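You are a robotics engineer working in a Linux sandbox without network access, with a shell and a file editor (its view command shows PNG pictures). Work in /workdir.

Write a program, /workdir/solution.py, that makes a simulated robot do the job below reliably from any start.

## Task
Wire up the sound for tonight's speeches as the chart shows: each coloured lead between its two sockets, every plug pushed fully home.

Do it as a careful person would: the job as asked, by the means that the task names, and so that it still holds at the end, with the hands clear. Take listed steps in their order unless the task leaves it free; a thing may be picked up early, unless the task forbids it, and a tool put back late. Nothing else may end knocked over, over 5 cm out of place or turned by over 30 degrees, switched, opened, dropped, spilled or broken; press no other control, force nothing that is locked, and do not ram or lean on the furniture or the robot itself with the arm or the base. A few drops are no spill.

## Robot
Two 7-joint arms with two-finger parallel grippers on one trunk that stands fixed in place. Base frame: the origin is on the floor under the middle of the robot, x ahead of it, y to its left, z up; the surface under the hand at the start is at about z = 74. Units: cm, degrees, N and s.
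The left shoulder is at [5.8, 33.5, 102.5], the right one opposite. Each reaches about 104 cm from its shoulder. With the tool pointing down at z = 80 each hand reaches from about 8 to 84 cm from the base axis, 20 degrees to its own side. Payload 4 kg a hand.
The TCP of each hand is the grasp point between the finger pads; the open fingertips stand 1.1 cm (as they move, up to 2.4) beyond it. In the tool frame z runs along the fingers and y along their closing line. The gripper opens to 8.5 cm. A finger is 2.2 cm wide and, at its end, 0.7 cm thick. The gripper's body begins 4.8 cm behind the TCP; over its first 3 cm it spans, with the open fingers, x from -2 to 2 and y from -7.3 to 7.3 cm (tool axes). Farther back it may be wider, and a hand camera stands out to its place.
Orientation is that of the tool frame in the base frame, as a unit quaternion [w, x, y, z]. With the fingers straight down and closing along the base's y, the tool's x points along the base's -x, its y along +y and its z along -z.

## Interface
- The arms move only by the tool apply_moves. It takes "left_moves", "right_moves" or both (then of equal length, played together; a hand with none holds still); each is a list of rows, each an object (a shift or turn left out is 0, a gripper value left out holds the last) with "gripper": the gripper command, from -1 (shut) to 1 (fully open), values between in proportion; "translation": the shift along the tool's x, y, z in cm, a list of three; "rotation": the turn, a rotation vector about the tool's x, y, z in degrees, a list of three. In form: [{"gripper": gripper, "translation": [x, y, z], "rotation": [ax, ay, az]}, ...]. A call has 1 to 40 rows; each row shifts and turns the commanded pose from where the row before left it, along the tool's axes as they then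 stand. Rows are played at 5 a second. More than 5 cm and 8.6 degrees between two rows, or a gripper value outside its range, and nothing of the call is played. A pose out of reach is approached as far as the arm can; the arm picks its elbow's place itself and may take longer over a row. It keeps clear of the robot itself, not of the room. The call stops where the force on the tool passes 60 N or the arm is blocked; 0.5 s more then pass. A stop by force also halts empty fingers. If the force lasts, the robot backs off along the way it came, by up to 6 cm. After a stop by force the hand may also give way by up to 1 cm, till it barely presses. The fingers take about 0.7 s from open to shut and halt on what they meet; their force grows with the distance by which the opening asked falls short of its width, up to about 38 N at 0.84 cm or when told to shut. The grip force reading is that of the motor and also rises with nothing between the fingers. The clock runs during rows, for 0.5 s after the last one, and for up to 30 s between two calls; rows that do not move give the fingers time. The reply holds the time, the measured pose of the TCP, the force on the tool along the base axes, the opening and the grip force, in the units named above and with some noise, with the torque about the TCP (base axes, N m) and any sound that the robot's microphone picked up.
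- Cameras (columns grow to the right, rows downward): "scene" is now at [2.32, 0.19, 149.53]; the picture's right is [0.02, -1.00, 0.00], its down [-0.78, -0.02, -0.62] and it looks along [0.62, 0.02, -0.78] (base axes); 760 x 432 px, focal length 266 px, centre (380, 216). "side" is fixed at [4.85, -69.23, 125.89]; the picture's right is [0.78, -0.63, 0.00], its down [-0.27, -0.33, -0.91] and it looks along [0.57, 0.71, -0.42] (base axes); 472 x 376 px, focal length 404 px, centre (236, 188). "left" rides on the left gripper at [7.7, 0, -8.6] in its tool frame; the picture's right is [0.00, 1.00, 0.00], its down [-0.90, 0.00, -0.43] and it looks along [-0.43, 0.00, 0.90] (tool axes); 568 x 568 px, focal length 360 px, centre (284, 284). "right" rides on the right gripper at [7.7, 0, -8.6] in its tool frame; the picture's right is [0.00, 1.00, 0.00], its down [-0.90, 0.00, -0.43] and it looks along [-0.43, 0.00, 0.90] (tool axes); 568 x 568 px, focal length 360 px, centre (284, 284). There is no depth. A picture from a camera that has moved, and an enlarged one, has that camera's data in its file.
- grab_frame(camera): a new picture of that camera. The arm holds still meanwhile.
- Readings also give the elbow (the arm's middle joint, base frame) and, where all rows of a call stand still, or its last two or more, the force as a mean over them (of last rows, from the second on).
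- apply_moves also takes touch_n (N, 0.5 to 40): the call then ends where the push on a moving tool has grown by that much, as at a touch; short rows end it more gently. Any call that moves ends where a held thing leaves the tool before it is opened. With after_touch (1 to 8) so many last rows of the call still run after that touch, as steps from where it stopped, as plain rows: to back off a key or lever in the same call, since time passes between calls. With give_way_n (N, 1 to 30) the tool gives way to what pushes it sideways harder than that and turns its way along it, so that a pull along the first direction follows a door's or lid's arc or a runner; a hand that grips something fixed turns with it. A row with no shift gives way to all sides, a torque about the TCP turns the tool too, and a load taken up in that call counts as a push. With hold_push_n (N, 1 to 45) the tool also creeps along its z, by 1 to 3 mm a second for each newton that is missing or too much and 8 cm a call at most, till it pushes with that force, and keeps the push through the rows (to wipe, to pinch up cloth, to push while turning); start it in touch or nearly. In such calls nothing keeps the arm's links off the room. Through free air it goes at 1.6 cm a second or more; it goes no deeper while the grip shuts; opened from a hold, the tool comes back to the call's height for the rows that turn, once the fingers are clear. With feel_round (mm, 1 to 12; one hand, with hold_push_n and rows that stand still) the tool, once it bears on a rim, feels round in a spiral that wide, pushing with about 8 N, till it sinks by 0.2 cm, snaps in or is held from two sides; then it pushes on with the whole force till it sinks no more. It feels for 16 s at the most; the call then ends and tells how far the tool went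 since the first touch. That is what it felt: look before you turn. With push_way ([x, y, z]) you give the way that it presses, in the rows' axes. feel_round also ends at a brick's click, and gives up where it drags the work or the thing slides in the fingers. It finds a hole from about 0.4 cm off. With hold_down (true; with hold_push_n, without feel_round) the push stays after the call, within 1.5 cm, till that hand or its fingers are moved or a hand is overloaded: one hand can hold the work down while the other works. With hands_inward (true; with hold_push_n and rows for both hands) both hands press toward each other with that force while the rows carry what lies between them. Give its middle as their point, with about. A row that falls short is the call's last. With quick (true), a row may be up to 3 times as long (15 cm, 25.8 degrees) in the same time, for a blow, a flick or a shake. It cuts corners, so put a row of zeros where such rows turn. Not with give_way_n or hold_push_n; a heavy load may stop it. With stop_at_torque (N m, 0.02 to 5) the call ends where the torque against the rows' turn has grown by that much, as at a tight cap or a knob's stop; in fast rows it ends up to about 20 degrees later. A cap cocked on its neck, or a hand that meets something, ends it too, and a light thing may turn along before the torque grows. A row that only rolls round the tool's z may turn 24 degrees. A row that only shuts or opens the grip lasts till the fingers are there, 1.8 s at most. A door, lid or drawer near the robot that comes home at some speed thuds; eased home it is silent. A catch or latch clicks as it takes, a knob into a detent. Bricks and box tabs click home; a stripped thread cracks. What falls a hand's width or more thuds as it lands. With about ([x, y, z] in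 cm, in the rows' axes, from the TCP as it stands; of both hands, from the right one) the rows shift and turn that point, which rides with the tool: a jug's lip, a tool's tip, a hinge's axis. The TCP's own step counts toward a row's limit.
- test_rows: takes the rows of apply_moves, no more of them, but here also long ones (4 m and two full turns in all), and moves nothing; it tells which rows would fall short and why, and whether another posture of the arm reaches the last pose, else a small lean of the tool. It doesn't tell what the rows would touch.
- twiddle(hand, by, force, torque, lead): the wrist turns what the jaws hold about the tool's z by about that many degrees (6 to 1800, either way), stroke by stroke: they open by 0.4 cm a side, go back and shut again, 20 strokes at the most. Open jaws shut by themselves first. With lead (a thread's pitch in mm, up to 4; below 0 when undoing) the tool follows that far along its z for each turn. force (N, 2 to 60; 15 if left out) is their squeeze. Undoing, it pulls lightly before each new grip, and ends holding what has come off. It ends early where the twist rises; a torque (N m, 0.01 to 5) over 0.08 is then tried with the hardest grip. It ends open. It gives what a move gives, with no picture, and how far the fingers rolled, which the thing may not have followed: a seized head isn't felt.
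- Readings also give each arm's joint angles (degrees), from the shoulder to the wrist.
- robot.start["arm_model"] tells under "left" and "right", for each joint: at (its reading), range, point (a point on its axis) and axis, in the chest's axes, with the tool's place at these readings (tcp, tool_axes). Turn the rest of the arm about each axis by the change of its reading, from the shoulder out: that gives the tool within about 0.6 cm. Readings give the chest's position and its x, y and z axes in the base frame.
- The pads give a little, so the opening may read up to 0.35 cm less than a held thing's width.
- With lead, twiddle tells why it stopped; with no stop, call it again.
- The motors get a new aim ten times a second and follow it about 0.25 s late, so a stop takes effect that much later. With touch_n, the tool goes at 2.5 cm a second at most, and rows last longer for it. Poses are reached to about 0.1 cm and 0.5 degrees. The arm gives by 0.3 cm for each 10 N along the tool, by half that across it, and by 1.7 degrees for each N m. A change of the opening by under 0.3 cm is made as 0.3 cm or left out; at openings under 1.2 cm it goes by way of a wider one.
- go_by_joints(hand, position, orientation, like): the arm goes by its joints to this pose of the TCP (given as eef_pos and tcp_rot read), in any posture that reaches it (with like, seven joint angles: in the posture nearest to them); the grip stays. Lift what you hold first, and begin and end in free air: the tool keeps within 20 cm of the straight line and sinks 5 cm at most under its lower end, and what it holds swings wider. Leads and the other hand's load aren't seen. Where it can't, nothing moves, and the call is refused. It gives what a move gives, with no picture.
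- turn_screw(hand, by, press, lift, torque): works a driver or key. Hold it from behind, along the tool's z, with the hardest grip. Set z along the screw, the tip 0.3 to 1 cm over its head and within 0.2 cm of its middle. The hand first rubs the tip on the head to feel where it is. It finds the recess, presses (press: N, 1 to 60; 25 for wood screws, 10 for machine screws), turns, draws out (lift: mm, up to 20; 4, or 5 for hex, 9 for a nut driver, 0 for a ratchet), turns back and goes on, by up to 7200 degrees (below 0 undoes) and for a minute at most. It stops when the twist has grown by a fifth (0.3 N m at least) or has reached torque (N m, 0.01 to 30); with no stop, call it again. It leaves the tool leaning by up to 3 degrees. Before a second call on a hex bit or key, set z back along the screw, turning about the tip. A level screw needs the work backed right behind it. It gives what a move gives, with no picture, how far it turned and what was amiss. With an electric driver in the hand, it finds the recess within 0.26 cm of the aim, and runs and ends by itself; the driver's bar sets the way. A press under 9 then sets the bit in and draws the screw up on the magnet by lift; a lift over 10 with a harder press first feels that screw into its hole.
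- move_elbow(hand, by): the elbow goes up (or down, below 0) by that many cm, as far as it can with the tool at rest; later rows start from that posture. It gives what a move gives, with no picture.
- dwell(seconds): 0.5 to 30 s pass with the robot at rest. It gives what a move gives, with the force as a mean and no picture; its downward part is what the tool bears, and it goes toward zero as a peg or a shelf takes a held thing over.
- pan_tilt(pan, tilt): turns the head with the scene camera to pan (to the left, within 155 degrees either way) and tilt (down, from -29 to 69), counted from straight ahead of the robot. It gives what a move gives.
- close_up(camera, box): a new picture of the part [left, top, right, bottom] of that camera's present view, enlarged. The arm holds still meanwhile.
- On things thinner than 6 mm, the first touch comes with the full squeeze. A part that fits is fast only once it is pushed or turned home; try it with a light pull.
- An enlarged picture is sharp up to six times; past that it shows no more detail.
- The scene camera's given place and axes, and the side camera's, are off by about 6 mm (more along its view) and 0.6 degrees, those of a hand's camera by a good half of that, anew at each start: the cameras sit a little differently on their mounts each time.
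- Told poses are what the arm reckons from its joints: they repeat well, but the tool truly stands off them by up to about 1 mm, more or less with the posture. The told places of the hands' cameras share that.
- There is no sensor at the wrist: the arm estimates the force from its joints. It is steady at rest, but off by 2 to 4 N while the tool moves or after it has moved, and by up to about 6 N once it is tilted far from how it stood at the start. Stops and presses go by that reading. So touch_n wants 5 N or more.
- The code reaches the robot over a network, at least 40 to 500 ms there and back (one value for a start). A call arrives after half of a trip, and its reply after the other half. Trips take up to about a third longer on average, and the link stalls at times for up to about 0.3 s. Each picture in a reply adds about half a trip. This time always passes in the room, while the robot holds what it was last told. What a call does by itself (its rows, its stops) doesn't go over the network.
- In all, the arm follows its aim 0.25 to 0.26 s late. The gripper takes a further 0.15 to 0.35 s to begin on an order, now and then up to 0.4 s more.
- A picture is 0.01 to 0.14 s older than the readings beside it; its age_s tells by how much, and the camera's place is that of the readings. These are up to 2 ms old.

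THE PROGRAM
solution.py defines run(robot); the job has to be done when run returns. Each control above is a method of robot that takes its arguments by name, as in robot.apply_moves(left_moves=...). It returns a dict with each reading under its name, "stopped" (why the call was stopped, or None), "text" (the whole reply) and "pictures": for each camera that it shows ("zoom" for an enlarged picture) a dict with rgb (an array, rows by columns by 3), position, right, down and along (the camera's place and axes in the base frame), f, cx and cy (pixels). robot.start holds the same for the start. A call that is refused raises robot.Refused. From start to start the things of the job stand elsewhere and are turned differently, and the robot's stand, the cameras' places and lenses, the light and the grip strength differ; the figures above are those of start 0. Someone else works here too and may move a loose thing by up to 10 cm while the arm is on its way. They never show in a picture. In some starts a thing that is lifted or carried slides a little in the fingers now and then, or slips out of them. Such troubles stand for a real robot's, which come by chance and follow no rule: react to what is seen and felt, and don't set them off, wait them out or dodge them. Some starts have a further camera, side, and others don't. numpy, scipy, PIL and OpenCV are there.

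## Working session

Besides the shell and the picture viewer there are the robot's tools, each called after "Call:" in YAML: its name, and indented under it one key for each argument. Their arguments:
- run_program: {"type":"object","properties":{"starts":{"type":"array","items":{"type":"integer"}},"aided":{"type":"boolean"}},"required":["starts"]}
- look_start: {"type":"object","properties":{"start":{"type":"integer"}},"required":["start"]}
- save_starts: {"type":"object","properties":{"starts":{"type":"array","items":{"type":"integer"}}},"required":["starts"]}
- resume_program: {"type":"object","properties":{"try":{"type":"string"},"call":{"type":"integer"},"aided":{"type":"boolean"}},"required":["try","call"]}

Start 0 reads:
clock: 0.0
left_eef_pos: [46.44, 28.21, 101.37]
left_tcp_rot: [0.0, 0.0, 1.0, 0.0]
left_wrist_force: [0.0, 0.0, 0.0]
left_ft_torque: [0.0, 0.0, 0.0]
left_finger_gap: 8.51
left_finger_force: 0.0
left_joint angles: [-26.5, 21.4, -46.2, 93.4, 16.1, 72.1, 157.4]
left_elbow: [19.02, 40.31, 141.79]
right_eef_pos: [44.71, -11.02, 107.11]
right_tcp_rot: [0.001, 0.0, 1.0, 0.001]
right_wrist_force: [0.0, 0.0, 0.0]
right_ft_torque: [0.0, 0.0, 0.0]
right_finger_gap: 8.51
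right_finger_force: 0.0
right_joint angles: [10.2, 20.9, -28.6, 78.8, 9.9, 82.6, 141.6]
right_elbow: [20.6, -31.0, 141.9]
chest position: [-0.01, 0.01, 102.49]
chest axes: [[1.0, 0.0, 0.0], [0.0, 1.0, 0.0], [0.0, 0.0, 1.0]]
head pan, tilt: [1.4, 51.5]
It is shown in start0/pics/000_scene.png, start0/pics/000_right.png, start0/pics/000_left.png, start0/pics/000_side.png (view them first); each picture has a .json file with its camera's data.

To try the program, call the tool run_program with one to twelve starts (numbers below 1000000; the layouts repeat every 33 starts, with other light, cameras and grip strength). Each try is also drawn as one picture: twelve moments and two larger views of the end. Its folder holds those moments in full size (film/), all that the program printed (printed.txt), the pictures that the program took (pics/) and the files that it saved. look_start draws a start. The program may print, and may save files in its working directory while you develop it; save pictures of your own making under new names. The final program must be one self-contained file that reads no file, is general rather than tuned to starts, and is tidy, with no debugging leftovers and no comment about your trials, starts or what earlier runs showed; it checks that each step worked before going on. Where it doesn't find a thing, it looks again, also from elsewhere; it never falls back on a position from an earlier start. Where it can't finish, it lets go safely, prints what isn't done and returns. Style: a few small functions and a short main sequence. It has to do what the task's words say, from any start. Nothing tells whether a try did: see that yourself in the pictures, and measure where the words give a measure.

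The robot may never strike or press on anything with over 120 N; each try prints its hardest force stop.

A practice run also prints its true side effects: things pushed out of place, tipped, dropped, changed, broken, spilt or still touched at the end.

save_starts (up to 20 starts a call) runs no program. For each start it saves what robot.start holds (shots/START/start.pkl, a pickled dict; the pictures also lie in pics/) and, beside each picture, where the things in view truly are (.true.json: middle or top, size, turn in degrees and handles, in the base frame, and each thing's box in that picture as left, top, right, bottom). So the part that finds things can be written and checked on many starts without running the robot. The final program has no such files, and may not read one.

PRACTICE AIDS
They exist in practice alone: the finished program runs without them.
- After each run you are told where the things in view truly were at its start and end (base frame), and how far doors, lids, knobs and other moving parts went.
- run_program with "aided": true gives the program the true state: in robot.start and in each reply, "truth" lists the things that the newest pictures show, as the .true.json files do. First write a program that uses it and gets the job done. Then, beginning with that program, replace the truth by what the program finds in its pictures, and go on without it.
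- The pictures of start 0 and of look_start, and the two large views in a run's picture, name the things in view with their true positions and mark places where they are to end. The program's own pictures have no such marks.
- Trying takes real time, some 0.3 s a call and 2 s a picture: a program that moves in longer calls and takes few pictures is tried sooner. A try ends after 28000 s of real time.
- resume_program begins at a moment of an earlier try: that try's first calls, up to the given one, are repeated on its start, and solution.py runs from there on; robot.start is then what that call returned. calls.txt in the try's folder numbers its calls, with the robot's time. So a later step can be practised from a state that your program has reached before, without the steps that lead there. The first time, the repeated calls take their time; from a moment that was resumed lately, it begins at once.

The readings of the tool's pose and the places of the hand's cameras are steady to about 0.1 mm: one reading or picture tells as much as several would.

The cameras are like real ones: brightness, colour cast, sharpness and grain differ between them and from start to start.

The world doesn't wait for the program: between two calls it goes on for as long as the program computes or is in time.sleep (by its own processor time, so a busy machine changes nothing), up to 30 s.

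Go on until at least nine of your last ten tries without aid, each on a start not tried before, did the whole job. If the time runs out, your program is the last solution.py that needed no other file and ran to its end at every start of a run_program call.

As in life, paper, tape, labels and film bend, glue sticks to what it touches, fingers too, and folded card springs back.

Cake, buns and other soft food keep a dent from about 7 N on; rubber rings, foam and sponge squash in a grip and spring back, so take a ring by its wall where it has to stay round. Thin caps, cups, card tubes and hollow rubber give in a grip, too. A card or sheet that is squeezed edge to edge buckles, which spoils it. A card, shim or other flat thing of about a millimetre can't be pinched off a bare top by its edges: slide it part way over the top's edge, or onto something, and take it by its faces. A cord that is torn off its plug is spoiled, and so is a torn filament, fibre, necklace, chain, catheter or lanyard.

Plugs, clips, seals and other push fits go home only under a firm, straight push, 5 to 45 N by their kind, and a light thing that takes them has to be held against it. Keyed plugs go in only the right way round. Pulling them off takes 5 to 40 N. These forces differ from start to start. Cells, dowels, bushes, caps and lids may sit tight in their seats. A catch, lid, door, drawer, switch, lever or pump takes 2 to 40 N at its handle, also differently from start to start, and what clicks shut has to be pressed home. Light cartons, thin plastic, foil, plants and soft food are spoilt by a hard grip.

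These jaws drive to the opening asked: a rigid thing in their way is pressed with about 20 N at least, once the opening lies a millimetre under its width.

```bash
cd /workdir; ls -laR . | head -50; for f in start0/pics/*.json; do echo $f; cat $f; echo; done; nproc; python3 -c "import cv2,scipy,numpy,sys;print(cv2.__version__,scipy.__version__,numpy.__version__,sys.version)"
```

```text
.:
total 16
drwxr-xr-x  4 agent agent 4096 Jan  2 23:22 .
drwxr-xr-x 22 root  root  4096 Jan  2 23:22 ..
drwxr-xr-x  2 agent agent 4096 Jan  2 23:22 pics
drwxr-xr-x  3 agent agent 4096 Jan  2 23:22 start0

./pics:
total 8
drwxr-xr-x 2 agent agent 4096 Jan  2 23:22 .
drwxr-xr-x 4 agent agent 4096 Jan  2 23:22 ..

./start0:
total 12
drwxr-xr-x 3 agent agent 4096 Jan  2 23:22 .
drwxr-xr-x 4 agent agent 4096 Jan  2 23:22 ..
drwxr-xr-x 2 agent agent 4096 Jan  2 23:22 pics

./start0/pics:
total 1512
drwxr-xr-x 2 agent agent   4096 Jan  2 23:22 .
drwxr-xr-x 3 agent agent   4096 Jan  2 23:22 ..
-rw-r--r-- 1 agent agent    192 Jan  1  1970 000_left.json
-rw-r--r-- 1 agent agent 400531 Jan  1  1970 000_left.png
-rw-r--r-- 1 agent agent    190 Jan  1  1970 000_right.json
-rw-r--r-- 1 agent agent 363464 Jan  1  1970 000_right.png
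-rw-r--r-- 1 agent agent    193 Jan  1  1970 000_scene.json
-rw-r--r-- 1 agent agent 441896 Jan  1  1970 000_scene.png
-rw-r--r-- 1 agent agent    196 Jan  1  1970 000_side.json
-rw-r--r-- 1 agent agent 312852 Jan  1  1970 000_side.png
start0/pics/000_left.json
{"position": [38.76, 28.23, 109.88], "right": [-0.0002, 1.0, 0.0003], "down": [0.9018, 0.0001, 0.4322], "along": [0.4322, 0.0004, -0.9018], "f": 360.4, "cx": 284.0, "cy": 284.0, "age_s": 0.02}
start0/pics/000_right.json
{"position": [36.94, -11.1, 115.68], "right": [-0.0004, 1.0, 0.002], "down": [0.9009, -0.0006, 0.434], "along": [0.434, 0.002, -0.9009], "f": 360.4, "cx": 284.0, "cy": 284.0, "age_s": 0.037}
start0/pics/000_scene.json
{"position": [2.32, 0.19, 149.53], "right": [0.0243, -0.9997, 0.0], "down": [-0.7829, -0.019, -0.6219], "along": [0.6217, 0.0151, -0.7831], "f": 265.8, "cx": 380.0, "cy": 216.0, "age_s": 0.045}
start0/pics/000_side.json
{"position": [4.85, -69.23, 125.89], "right": [0.7797, -0.6262, 0.0], "down": [-0.2659, -0.3311, -0.9053], "along": [0.5669, 0.7059, -0.4247], "f": 403.8, "cx": 236.0, "cy": 188.0, "age_s": 0.079}
2
4.12.0 1.16.1 2.3.5 3.13.15 (main, Aug  5 2026, 12:25:43) [GCC 15.3.0]
```

View /workdir/start0/pics/000_scene.png

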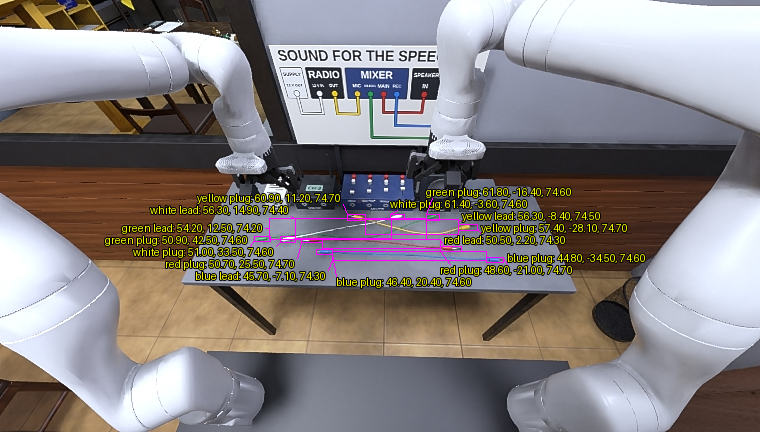

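View /workdir/start0/pics/000_right.png

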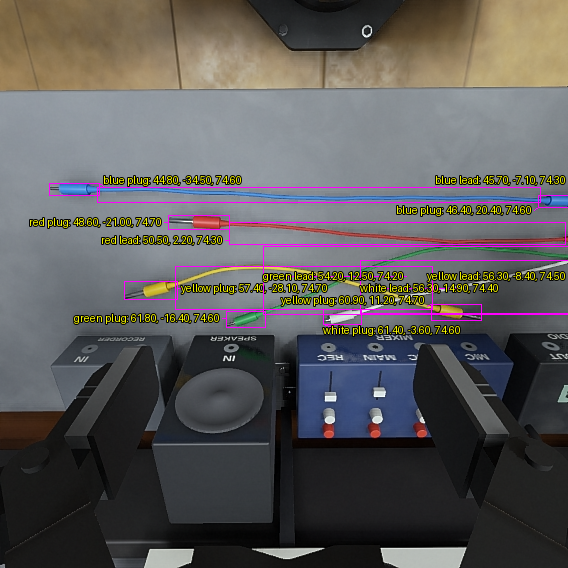

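View /workdir/start0/pics/000_left.png

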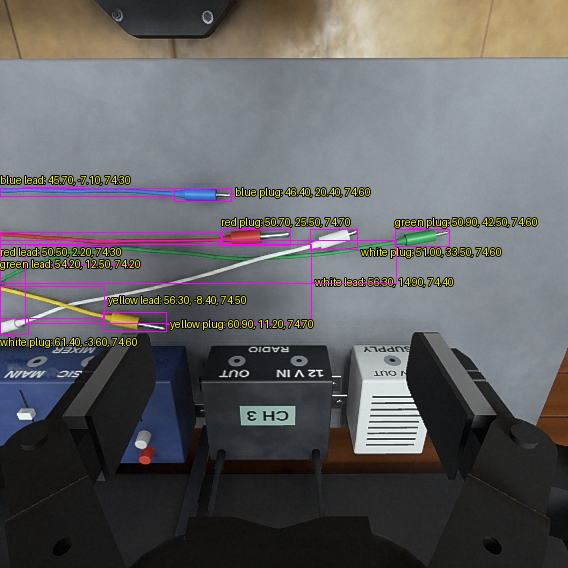

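View /workdir/start0/pics/000_side.png

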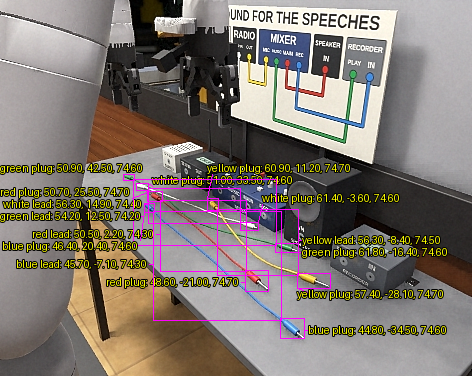

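Call:
save_starts:
  starts: [0,1,2,3,4,5,6,7,8,9,10,11,12,13,14,15,16,17,18,19]

```text
shots/0: start.pkl, pics/000_scene.true.json, pics/000_right.true.json, pics/000_left.true.json, pics/000_side.true.json
shots/1: start.pkl, pics/000_scene.true.json, pics/000_right.true.json, pics/000_left.true.json, pics/000_side.true.json
shots/2: start.pkl, pics/000_scene.true.json, pics/000_right.true.json, pics/000_left.true.json, pics/000_side.true.json
shots/3: start.pkl, pics/000_scene.true.json, pics/000_right.true.json, pics/000_left.true.json, pics/000_side.true.json
shots/4: start.pkl, pics/000_scene.true.json, pics/000_right.true.json, pics/000_left.true.json, pics/000_side.true.json
shots/5: start.pkl, pics/000_scene.true.json, pics/000_right.true.json, pics/000_left.true.json, pics/000_side.true.json
shots/6: start.pkl, pics/000_scene.true.json, pics/000_right.true.json, pics/000_left.true.json, pics/000_side.true.json
shots/7: start.pkl, pics/000_scene.true.json, pics/000_right.true.json, pics/000_left.true.json, pics/000_side.true.json
shots/8: start.pkl, pics/000_scene.true.json, pics/000_right.true.json, pics/000_left.true.json, pics/000_side.true.json
shots/9: start.pkl, pics/000_scene.true.json, pics/000_right.true.json, pics/000_left.true.json, pics/000_side.true.json
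shots/10: start.pkl, pics/000_scene.true.json, pics/000_right.true.json, pics/000_left.true.json, pics/000_side.true.json
shots/11: start.pkl, pics/000_scene.true.json, pics/000_right.true.json, pics/000_left.true.json, pics/000_side.true.json
shots/12: start.pkl, pics/000_scene.true.json, pics/000_right.true.json, pics/000_left.true.json, pics/000_side.true.json
shots/13: start.pkl, pics/000_scene.true.json, pics/000_right.true.json, pics/000_left.true.json, pics/000_side.true.json
shots/14: start.pkl, pics/000_scene.true.json, pics/000_right.true.json, pics/000_left.true.json, pics/000_side.true.json
shots/15: start.pkl, pics/000_scene.true.json, pics/000_right.true.json, pics/000_left.true.json, pics/000_side.true.json
shots/16: start.pkl, pics/000_scene.true.json, pics/000_right.true.json, pics/000_left.true.json, pics/000_side.true.json
shots/17: start.pkl, pics/000_scene.true.json, pics/000_right.true.json, pics/000_left.true.json, pics/000_side.true.json
shots/18: start.pkl, pics/000_scene.true.json, pics/000_right.true.json, pics/000_left.true.json, pics/000_side.true.json
shots/19: start.pkl, pics/000_scene.true.json, pics/000_right.true.json, pics/000_left.true.json, pics/000_side.true.json
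```

Call:
save_starts:
  starts: [20,21,22,23,24,25,26,27,28,29,30,31,32]

```text
shots/20: start.pkl, pics/000_scene.true.json, pics/000_right.true.json, pics/000_left.true.json, pics/000_side.true.json
shots/21: start.pkl, pics/000_scene.true.json, pics/000_right.true.json, pics/000_left.true.json, pics/000_side.true.json
shots/22: start.pkl, pics/000_scene.true.json, pics/000_right.true.json, pics/000_left.true.json, pics/000_side.true.json
shots/23: start.pkl, pics/000_scene.true.json, pics/000_right.true.json, pics/000_left.true.json, pics/000_side.true.json
shots/24: start.pkl, pics/000_scene.true.json, pics/000_right.true.json, pics/000_left.true.json, pics/000_side.true.json
shots/25: start.pkl, pics/000_scene.true.json, pics/000_right.true.json, pics/000_left.true.json, pics/000_side.true.json
shots/26: start.pkl, pics/000_scene.true.json, pics/000_right.true.json, pics/000_left.true.json, pics/000_side.true.json
shots/27: start.pkl, pics/000_scene.true.json, pics/000_right.true.json, pics/000_left.true.json, pics/000_side.true.json
shots/28: start.pkl, pics/000_scene.true.json, pics/000_right.true.json, pics/000_left.true.json, pics/000_side.true.json
shots/29: start.pkl, pics/000_scene.true.json, pics/000_right.true.json, pics/000_left.true.json, pics/000_side.true.json
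shots/30: start.pkl, pics/000_scene.true.json, pics/000_right.true.json, pics/000_left.true.json, pics/000_side.true.json
shots/31: start.pkl, pics/000_scene.true.json, pics/000_right.true.json, pics/000_left.true.json, pics/000_side.true.json
shots/32: start.pkl, pics/000_scene.true.json, pics/000_right.true.json, pics/000_left.true.json, pics/000_side.true.json
```

```bash
cd /workdir; ls -R shots/0; cat shots/0/pics/000_scene.true.json; python3 -c "
import pickle
d=pickle.load(open('shots/0/start.pkl','rb'))
for k,v in d.items():
    if k=='pictures':
        for c,p in v.items(): print(c,{a:(b.shape if a=='rgb' else b) for a,b in p.items()})
    else: print(k,repr(v))
"
```

```text
shots/0:
pics
start.pkl

shots/0/pics:
000_left.json
000_left.png
000_left.true.json
000_right.json
000_right.png
000_right.true.json
000_scene.json
000_scene.png
000_scene.true.json
000_side.json
000_side.png
000_side.true.json
{"time_s": 0.0, "things": [{"name": "white lead", "centre": [56.3, 14.9, 74.4], "corners": [[51.7, 31.3, 74.6], [51.7, 31.3, 74.6], [60.8, -1.5, 74.6], [60.8, -1.5, 74.6]], "top_z": 74.6, "box": [295, 218, 391, 238]}, {"name": "white plug", "centre": [51.0, 33.5, 74.6], "size": [1.2, 1.2, 5.0], "yaw": -161.0, "tilt": 90, "foot_top_z": [73.8, 75.4], "box": [280, 236, 295, 242]}, {"name": "white plug", "centre": [61.4, -3.6, 74.6], "size": [1.2, 1.2, 5.0], "yaw": 16.0, "tilt": 90, "foot_top_z": [73.8, 75.5], "box": [390, 214, 404, 219]}, {"name": "yellow lead", "centre": [56.3, -8.4, 74.5], "corners": [[60.1, 8.0, 74.7], [56.6, -24.9, 74.7], [56.6, -24.9, 74.7], [60.1, 8.0, 74.7]], "top_z": 74.7, "box": [365, 219, 458, 234]}, {"name": "yellow plug", "centre": [60.9, 11.2, 74.7], "size": [1.4, 1.4, 7.0], "yaw": 166.0, "tilt": 90, "foot_top_z": [73.9, 75.5], "box": [347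, 214, 365, 220]}, {"name": "yellow plug", "centre": [57.4, -28.1, 74.7], "size": [1.4, 1.4, 7.0], "yaw": 15.0, "tilt": 90, "foot_top_z": [73.9, 75.5], "box": [458, 224, 477, 230]}, {"name": "red lead", "centre": [50.5, 2.2, 74.3], "corners": [[51.0, 22.2, 74.7], [48.8, -17.7, 74.7], [48.8, -17.7, 74.7], [51.0, 22.2, 74.7]], "top_z": 74.7, "box": [322, 239, 440, 248]}, {"name": "red plug", "centre": [50.7, 25.5, 74.7], "size": [1.4, 1.4, 7.0], "yaw": 5.0, "tilt": 90, "foot_top_z": [73.9, 75.5], "box": [301, 238, 322, 242]}, {"name": "red plug", "centre": [48.6, -21.0, 74.7], "size": [1.4, 1.4, 7.0], "yaw": 176.0, "tilt": 90, "foot_top_z": [73.9, 75.5], "box": [440, 246, 461, 251]}, {"name": "green lead", "centre": [54.2, 12.5, 74.2], "corners": [[51.4, 40.0, 74.6], [51.4, 40.0, 74.6], [60.9, -14.0, 74.6], [60.9, -14.0, 74.6]], "top_z": 74.6, "box": [269, 218, 426, 239]}, {"name": "green plug", "centre": [50.9, 42.5, 74.6], "size": [1.2, 1.2, 5.4], "yaw": 12.0, "tilt": 90, "foot_top_z": [73.9, 75.3], "box": [254, 236, 270, 241]}, {"name": "green plug", "centre": [61.8, -16.4, 74.6], "size": [1.2, 1.2, 5.4], "yaw": -160.0, "tilt": 90, "foot_top_z": [73.9, 75.3], "box": [426, 214, 439, 220]}, {"name": "blue lead", "centre": [45.7, -7.1, 74.3], "corners": [[46.4, 17.9, 74.6], [44.8, -32.0, 74.6], [44.8, -32.0, 74.6], [46.4, 17.9, 74.6]], "top_z": 74.6, "box": [332, 251, 486, 260]}, {"name": "blue plug", "centre": [46.4, 20.4, 74.6], "size": [1.2, 1.2, 5.4], "yaw": 178.0, "tilt": 90, "foot_top_z": [73.9, 75.3], "box": [316, 249, 332, 254]}, {"name": "blue plug", "centre": [44.8, -34.5, 74.6], "size": [1.2, 1.2, 5.4], "yaw": -1.0, "tilt": 90, "foot_top_z": [73.9, 75.3], "box": [486, 257, 503, 262]}]}stopped None
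text 'clock: 0.0\nleft_eef_pos: [46.44, 28.21, 101.37]\nleft_tcp_rot: [0.0, 0.0, 1.0, 0.0]\nleft_wrist_force: [0.0, 0.0, 0.0]\nleft_ft_torque: [0.0, 0.0, 0.0]\nleft_finger_gap: 8.51\nleft_finger_force: 0.0\nleft_joint angles: [-26.5, 21.4, -46.2, 93.4, 16.1, 72.1, 157.4]\nleft_elbow: [19.02, 40.31, 141.79]\nright_eef_pos: [44.71, -11.02, 107.11]\nright_tcp_rot: [0.001, 0.0, 1.0, 0.001]\nright_wrist_force: [0.0, 0.0, 0.0]\nright_ft_torque: [0.0, 0.0, 0.0]\nright_finger_gap: 8.51\nright_finger_force: 0.0\nright_joint angles: [10.2, 20.9, -28.6, 78.8, 9.9, 82.6, 141.6]\nright_elbow: [20.6, -31.0, 141.9]\nchest position: [-0.01, 0.01, 102.49]\nchest axes: [[1.0, 0.0, 0.0], [0.0, 1.0, 0.0], [0.0, 0.0, 1.0]]\nhead pan, tilt: [1.4, 51.5]'
clock 0.0
left_eef_pos [46.44, 28.21, 101.37]
left_tcp_rot [0.0, 0.0, 1.0, 0.0]
left_wrist_force [0.0, 0.0, 0.0]
left_ft_torque [0.0, 0.0, 0.0]
left_finger_gap 8.51
left_finger_force 0.0
left_joint angles [-26.5, 21.4, -46.2, 93.4, 16.1, 72.1, 157.4]
left_elbow [19.02, 40.31, 141.79]
right_eef_pos [44.71, -11.02, 107.11]
right_tcp_rot [0.001, 0.0, 1.0, 0.001]
right_wrist_force [0.0, 0.0, 0.0]
right_ft_torque [0.0, 0.0, 0.0]
right_finger_gap 8.51
right_finger_force 0.0
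right_joint angles [10.2, 20.9, -28.6, 78.8, 9.9, 82.6, 141.6]
right_elbow [20.6, -31.0, 141.9]
chest position [-0.01, 0.01, 102.49]
chest axes [[1.0, 0.0, 0.0], [0.0, 1.0, 0.0], [0.0, 0.0, 1.0]]
head pan, tilt [1.4, 51.5]
scene {'position': array([  2.32,   0.19, 149.53]), 'right': array([ 0.0243, -0.9997,  0.    ]), 'down': array([-0.7829, -0.019 , -0.6219]), 'along': array([ 0.6217,  0.0151, -0.7831]), 'f': 265.8, 'cx': 380.0, 'cy': 216.0, 'age_s': 0.045, 'rgb': (432, 760, 3)}
right {'position': array([ 36.94, -11.1 , 115.68]), 'right': array([-4.e-04,  1.e+00,  2.e-03]), 'down': array([ 9.009e-01, -6.000e-04,  4.340e-01]), 'along': array([ 0.434 ,  0.002 , -0.9009]), 'f': 360.4, 'cx': 284.0, 'cy': 284.0, 'age_s': 0.037, 'rgb': (568, 568, 3)}
left {'position': array([ 38.76,  28.23, 109.88]), 'right': array([-2.e-04,  1.e+00,  3.e-04]), 'down': array([9.018e-01, 1.000e-04, 4.322e-01]), 'along': array([ 4.322e-01,  4.000e-04, -9.018e-01]), 'f': 360.4, 'cx': 284.0, 'cy': 284.0, 'age_s': 0.02, 'rgb': (568, 568, 3)}
side {'position': array([  4.85, -69.23, 125.89]), 'right': array([ 0.7797, -0.6262,  0.    ]), 'down': array([-0.2659, -0.3311, -0.9053]), 'along': array([ 0.5669,  0.7059, -0.4247]), 'f': 403.8, 'cx': 236.0, 'cy': 188.0, 'age_s': 0.079, 'rgb': (376, 472, 3)}
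arm_model {'left': {'at': [-26.53, 21.42, -46.15, 93.4, 16.07, 72.06, 157.37], 'range': [[-175.0, 175.0], [-126.0, 126.0], [-175.0, 175.0], [2.0, 145.0], [-175.0, 175.0], [-117.0, 117.0], [-175.0, 175.0]], 'point': [[6.0, 33.0, -12.84], [5.76, 33.48, 0.0], [12.35, 37.48, 19.58], [19.04, 40.33, 39.34], [37.16, 32.11, 33.09], [46.45, 28.22, 29.83], [46.45, 28.2, 13.08]], 'axis': [[0.0, 0.0, -1.0], [-0.4467, 0.8947, 0.0], [0.3268, 0.1632, 0.9309], [0.2912, 0.9197, -0.2634], [0.8781, -0.3662, -0.3079], [0.3849, 0.923, 0.0], [0.0002, -0.0001, -1.0]], 'slides': [False, False, False, False, False, False, False], 'tcp': [46.45, 28.2, -1.12], 'tool_axes': [[-1.0, 0.0001, -0.0002], [0.0001, 1.0, -0.0001], [0.0002, -0.0001, -1.0]]}, 'right': {'at': [10.17, 20.9, -28.6, 78.79, 9.91, 82.63, 141.58], 'range': [[-175.0, 175.0], [-126.0, 126.0], [-175.0, 175.0], [2.0, 145.0], [-175.0, 175.0], [-117.0, 117.0], [-175.0, 175.0]], 'point': [[6.0, -33.0, -12.84], [6.1, -33.53, 0.0], [13.6, -32.83, 19.65], [20.61, -31.01, 39.42], [36.43, -17.66, 36.91], [44.65, -11.11, 35.58], [44.67, -11.07, 18.83]], 'axis': [[0.0, 0.0, 1.0], [-0.1766, 0.9843, 0.0], [-0.3512, -0.063, -0.9342], [-0.5952, 0.7852, 0.1708], [-0.7773, -0.6165, 0.1256], [-0.6214, 0.7835, 0.0], [-0.0021, -0.0017, 1.0]], 'slides': [False, False, False, False, False, False, False], 'tcp': [44.7, -11.04, 4.63], 'tool_axes': [[-1.0, -0.0001, -0.0021], [-0.0001, 1.0, 0.0017], [0.0021, 0.0017, -1.0]]}}
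```

```bash
cd /workdir; mkdir -p v; cat > mont.py <<'E'
import pickle,cv2,numpy as np,sys
def S(i): return pickle.load(open(f'shots/{i}/start.pkl','rb'))
def mont(ims,n,out):
    h=max(i.shape[0] for i in ims);w=max(i.shape[1] for i in ims)
    r=(len(ims)+n-1)//n
    M=np.zeros((r*h,n*w,3),np.uint8)
    for k,i in enumerate(ims): M[k//n*h:k//n*h+i.shape[0],k%n*w:k%n*w+i.shape[1]]=i
    cv2.imwrite(out,M[:,:,::-1])
if __name__=='__main__':
    for g in range(0,33,6):
        ims=[]
        for i in range(g,min(33,g+6)):
            im=S(i)['pictures']['scene']['rgb'].copy(); cv2.putText(im,str(i),(10,30),0,1,(255,0,0),2); ims.append(im)
        mont(ims,2,f'v/sc{g}.png')
    for i in range(33):
        d=S(i); print(i,list(d['pictures']),d['left_eef_pos'],d['right_eef_pos'],d['chest position'],d['head pan, tilt'],[ (round(p['f']),p['rgb'].shape[:2]) for p in d['pictures'].values()])
E
python3 mont.py
```

```text
0 ['scene', 'right', 'left', 'side'] [46.44, 28.21, 101.37] [44.71, -11.02, 107.11] [-0.01, 0.01, 102.49] [1.4, 51.5] [(266, (432, 760)), (360, (568, 568)), (360, (568, 568)), (404, (376, 472))]
1 ['scene', 'right', 'left', 'side'] [44.34, 12.07, 105.56] [50.35, -37.31, 103.06] [0.02, 0.01, 102.48] [-7.0, 53.8] [(356, (432, 760)), (360, (568, 568)), (360, (568, 568)), (516, (376, 472))]
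2 ['scene', 'right', 'left', 'side'] [51.08, 18.44, 104.6] [48.28, -24.99, 106.9] [0.0, -0.0, 102.49] [-26.6, 57.9] [(272, (432, 760)), (360, (568, 568)), (360, (568, 568)), (400, (376, 472))]
3 ['scene', 'right', 'left', 'side'] [45.86, 29.14, 104.94] [44.23, -12.43, 108.1] [0.0, 0.0, 102.46] [2.6, 50.0] [(315, (432, 760)), (360, (568, 568)), (360, (568, 568)), (469, (376, 472))]
4 ['scene', 'right', 'left', 'side'] [42.33, 18.13, 106.24] [43.56, -14.72, 108.19] [0.01, 0.01, 102.47] [3.9, 52.8] [(293, (432, 760)), (360, (568, 568)), (360, (568, 568)), (410, (376, 472))]
5 ['scene', 'right', 'left', 'side'] [46.38, 28.33, 102.84] [43.18, -15.86, 109.97] [-0.02, -0.0, 102.47] [1.2, 52.5] [(329, (432, 760)), (360, (568, 568)), (360, (568, 568)), (444, (376, 472))]
6 ['scene', 'right', 'left', 'side'] [48.58, 24.31, 105.12] [43.04, -16.17, 106.53] [-0.0, 0.01, 102.47] [5.1, 57.1] [(310, (432, 760)), (360, (568, 568)), (360, (568, 568)), (505, (376, 472))]
7 ['scene', 'right', 'left', 'side'] [42.2, 18.21, 108.75] [44.01, -13.48, 109.99] [-0.02, -0.0, 102.47] [11.5, 56.2] [(264, (432, 760)), (360, (568, 568)), (360, (568, 568)), (516, (376, 472))]
8 ['scene', 'right', 'left', 'side'] [48.57, 24.4, 102.15] [51.99, -15.64, 103.2] [-0.02, -0.01, 102.49] [-1.4, 58.1] [(326, (432, 760)), (360, (568, 568)), (360, (568, 568)), (407, (376, 472))]
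9 ['scene', 'right', 'left', 'side'] [41.04, 20.69, 108.29] [44.81, -10.6, 110.8] [-0.01, -0.01, 102.48] [7.6, 51.4] [(264, (432, 760)), (360, (568, 568)), (360, (568, 568)), (516, (376, 472))]
10 ['scene', 'right', 'left', 'side'] [52.99, 12.0, 101.05] [43.08, -33.16, 110.06] [0.0, 0.0, 102.48] [-24.3, 57.2] [(336, (432, 760)), (360, (568, 568)), (360, (568, 568)), (412, (376, 472))]
11 ['scene', 'right', 'left', 'side'] [40.33, 22.21, 109.08] [37.35, -4.88, 106.0] [-0.0, 0.01, 102.48] [13.8, 56.0] [(267, (432, 760)), (360, (568, 568)), (360, (568, 568)), (426, (376, 472))]
12 ['scene', 'right', 'left', 'side'] [51.03, 18.77, 105.1] [47.1, -27.04, 105.73] [-0.01, 0.01, 102.48] [-3.7, 50.3] [(308, (432, 760)), (360, (568, 568)), (360, (568, 568)), (430, (376, 472))]
13 ['scene', 'right', 'left', 'side'] [41.95, 18.82, 108.24] [50.78, -19.34, 101.75] [-0.0, 0.01, 102.5] [-1.6, 56.2] [(322, (432, 760)), (360, (568, 568)), (360, (568, 568)), (412, (376, 472))]
14 ['scene', 'right', 'left', 'side'] [45.34, 30.01, 102.78] [44.95, -9.74, 105.18] [-0.0, -0.01, 102.49] [8.4, 53.5] [(308, (432, 760)), (360, (568, 568)), (360, (568, 568)), (516, (376, 472))]
15 ['scene', 'right', 'left', 'side'] [44.6, 11.14, 106.98] [46.31, -28.52, 107.96] [0.01, 0.01, 102.49] [-6.8, 53.9] [(264, (432, 760)), (360, (568, 568)), (360, (568, 568)), (494, (376, 472))]
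16 ['scene', 'right', 'left', 'side'] [50.42, 20.18, 102.61] [47.13, -27.12, 105.19] [0.0, -0.03, 102.48] [-8.4, 53.6] [(322, (432, 760)), (360, (568, 568)), (360, (568, 568)), (406, (376, 472))]
17 ['scene', 'right', 'left', 'side'] [47.47, 26.47, 109.65] [52.2, -15.04, 103.33] [0.01, 0.01, 102.46] [-1.3, 52.9] [(264, (432, 760)), (360, (568, 568)), (360, (568, 568)), (480, (376, 472))]
18 ['scene', 'right', 'left', 'side'] [47.15, 27.05, 108.3] [44.31, -12.36, 109.42] [0.02, -0.0, 102.5] [1.6, 51.4] [(278, (432, 760)), (360, (568, 568)), (360, (568, 568)), (406, (376, 472))]
19 ['scene', 'right', 'left', 'side'] [42.07, 18.55, 109.5] [41.21, -20.38, 108.2] [-0.01, 0.01, 102.49] [-9.3, 51.4] [(350, (432, 760)), (360, (568, 568)), (360, (568, 568)), (473, (376, 472))]
20 ['scene', 'right', 'left', 'side'] [45.41, 7.47, 111.88] [44.19, -31.67, 105.45] [-0.01, 0.0, 102.47] [-32.1, 62.7] [(285, (432, 760)), (360, (568, 568)), (360, (568, 568)), (516, (376, 472))]
21 ['scene', 'right', 'left', 'side'] [44.19, 31.68, 111.8] [45.34, -7.88, 108.99] [0.0, 0.0, 102.47] [0.3, 58.4] [(260, (432, 760)), (360, (568, 568)), (360, (568, 568)), (401, (376, 472))]
22 ['scene', 'right', 'left', 'side'] [41.17, 20.5, 108.6] [42.94, -16.52, 108.82] [-0.01, 0.01, 102.47] [-6.6, 54.3] [(266, (432, 760)), (360, (568, 568)), (360, (568, 568)), (438, (376, 472))]
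23 ['scene', 'right', 'left', 'side'] [45.04, 30.47, 108.51] [45.03, -9.3, 109.96] [0.02, -0.01, 102.49] [-3.3, 54.5] [(278, (432, 760)), (360, (568, 568)), (360, (568, 568)), (457, (376, 472))]
24 ['scene', 'right', 'left', 'side'] [41.97, 18.64, 111.63] [50.65, -19.79, 104.63] [-0.02, -0.0, 102.47] [1.6, 51.2] [(294, (432, 760)), (360, (568, 568)), (360, (568, 568)), (392, (376, 472))]
25 ['scene', 'right', 'left', 'side'] [40.46, 21.94, 110.94] [43.64, -14.45, 105.2] [0.01, 0.0, 102.48] [-1.5, 51.5] [(333, (432, 760)), (360, (568, 568)), (360, (568, 568)), (392, (376, 472))]
26 ['scene', 'right', 'left', 'side'] [48.77, 24.0, 103.74] [41.48, -19.7, 108.79] [0.02, -0.02, 102.48] [-6.7, 51.9] [(341, (432, 760)), (360, (568, 568)), (360, (568, 568)), (400, (376, 472))]
27 ['scene', 'right', 'left', 'side'] [43.77, 14.01, 109.06] [46.27, -28.51, 104.62] [0.02, 0.0, 102.49] [-7.1, 55.0] [(264, (432, 760)), (360, (568, 568)), (360, (568, 568)), (516, (376, 472))]
28 ['scene', 'right', 'left', 'side'] [41.95, 18.84, 107.51] [43.23, -15.66, 108.18] [-0.02, 0.01, 102.46] [5.4, 55.8] [(306, (432, 760)), (360, (568, 568)), (360, (568, 568)), (420, (376, 472))]
29 ['scene', 'right', 'left', 'side'] [48.78, 23.97, 103.64] [43.83, -13.89, 107.74] [0.01, -0.01, 102.49] [-2.9, 51.1] [(312, (432, 760)), (360, (568, 568)), (360, (568, 568)), (469, (376, 472))]
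30 ['scene', 'right', 'left', 'side'] [49.35, 22.81, 101.96] [42.69, -17.04, 105.91] [0.01, -0.0, 102.48] [10.1, 51.5] [(328, (432, 760)), (360, (568, 568)), (360, (568, 568)), (516, (376, 472))]
31 ['scene', 'right', 'left', 'side'] [44.98, 30.48, 109.0] [52.82, -12.57, 101.06] [-0.01, -0.0, 102.49] [7.8, 51.3] [(290, (432, 760)), (360, (568, 568)), (360, (568, 568)), (516, (376, 472))]
32 ['scene', 'right', 'left', 'side'] [49.47, 22.36, 103.13] [52.6, -13.45, 103.16] [0.0, 0.0, 102.48] [5.1, 53.5] [(263, (432, 760)), (360, (568, 568)), (360, (568, 568)), (516, (376, 472))]
```

View /workdir/v/sc0.png

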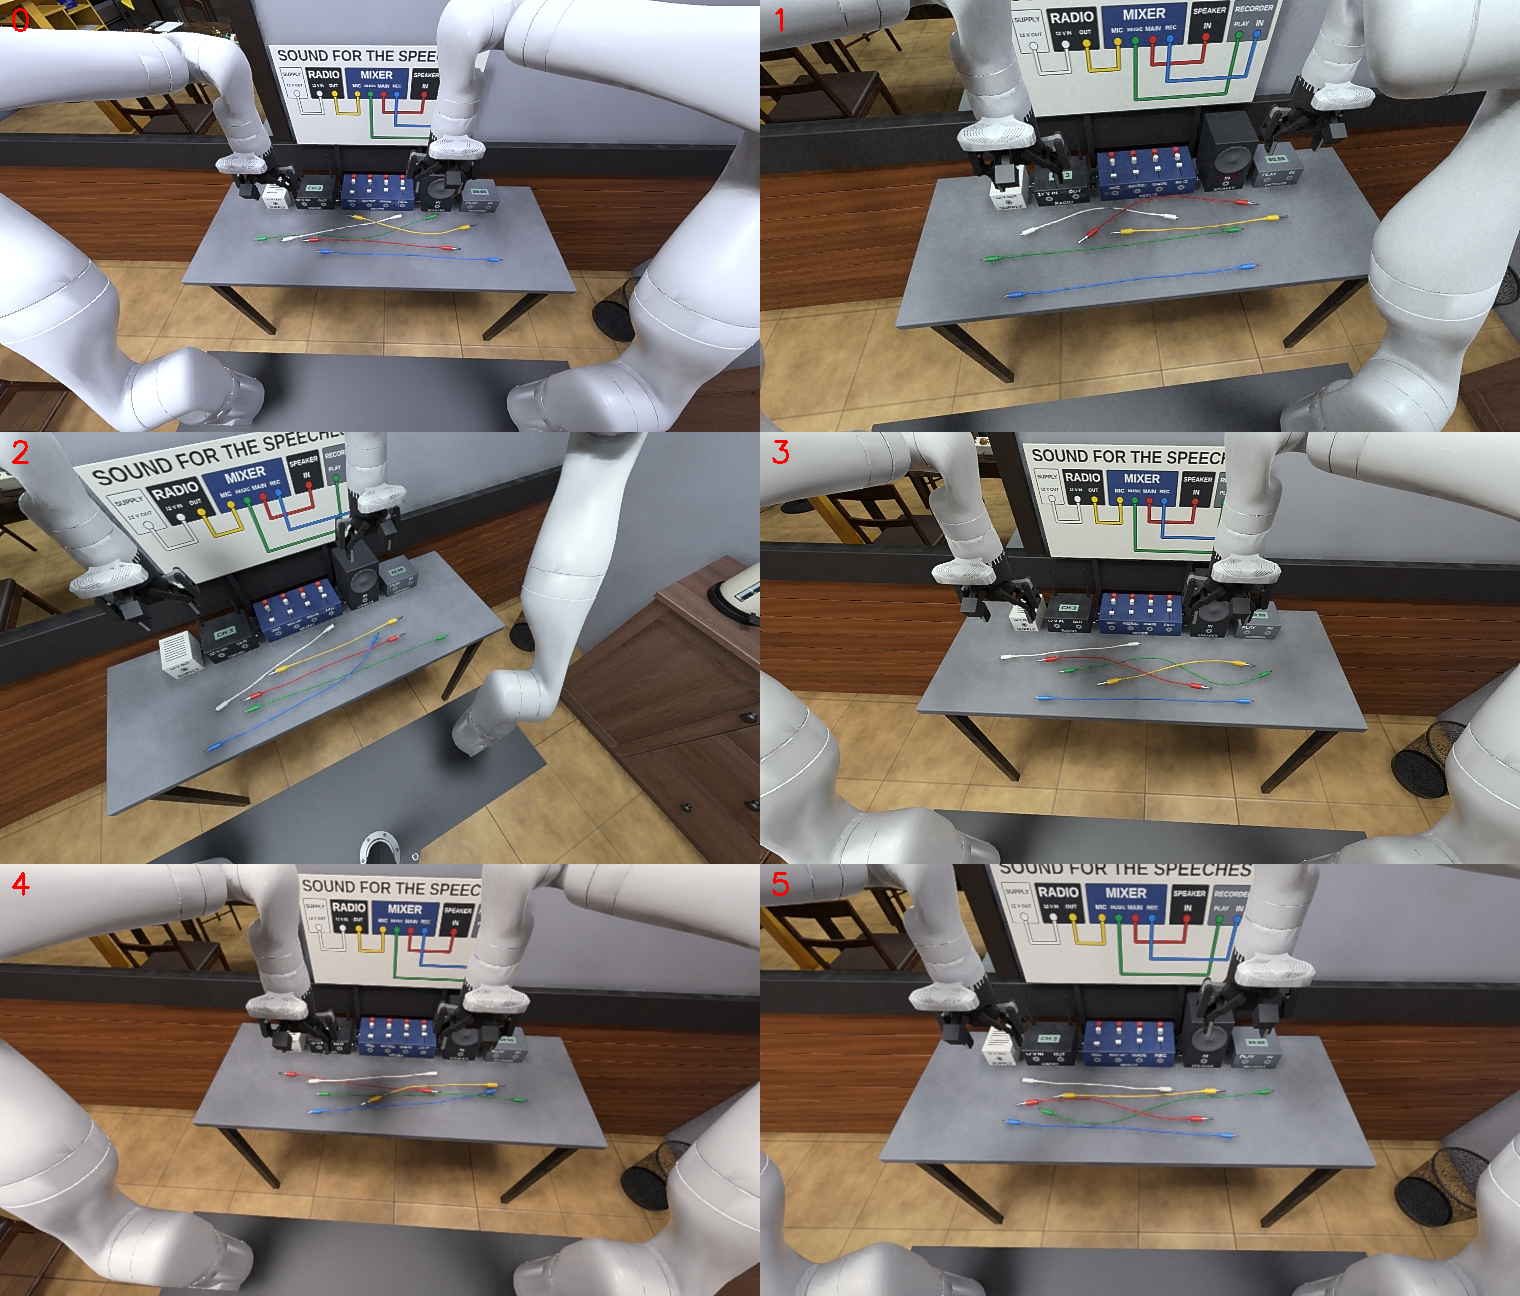

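```bash
cd /workdir; cat > rect.py <<'E'
from mont import *
def proj(p,P):
    d=P-p['position']; z=d@p['along']
    return np.stack([p['cx']+p['f']*(d@p['right'])/z,p['cy']+p['f']*(d@p['down'])/z],-1)
def top(p,z=74.4,x0=85,x1=30,y0=60,y1=-60,s=5):
    X,Y=np.meshgrid(np.arange(x0,x1,-1/s),np.arange(y0,y1,-1/s),indexing='ij')
    uv=proj(p,np.stack([X,Y,X*0+z],-1)).astype(np.float32)-.5
    return cv2.remap(p['rgb'],uv[...,0],uv[...,1],cv2.INTER_CUBIC)
if __name__=='__main__':
    ims=[];sd=[]
    for i in range(33):
        im=top(S(i)['pictures']['scene'],s=5,x0=90); cv2.putText(im,str(i),(10,30),0,1,(255,0,0),2); ims.append(im)
        im=S(i)['pictures']['side']['rgb'][:260,130:].copy(); cv2.putText(im,str(i),(10,30),0,1,(255,0,0),2); sd.append(cv2.resize(im,None,fx=.8,fy=.8,interpolation=cv2.INTER_AREA))
    mont(ims[:18],3,'v/top0.png');mont(ims[18:],3,'v/top1.png'); mont(sd,7,'v/side.png')
E
python3 rect.py
```

```text
(no output)
```

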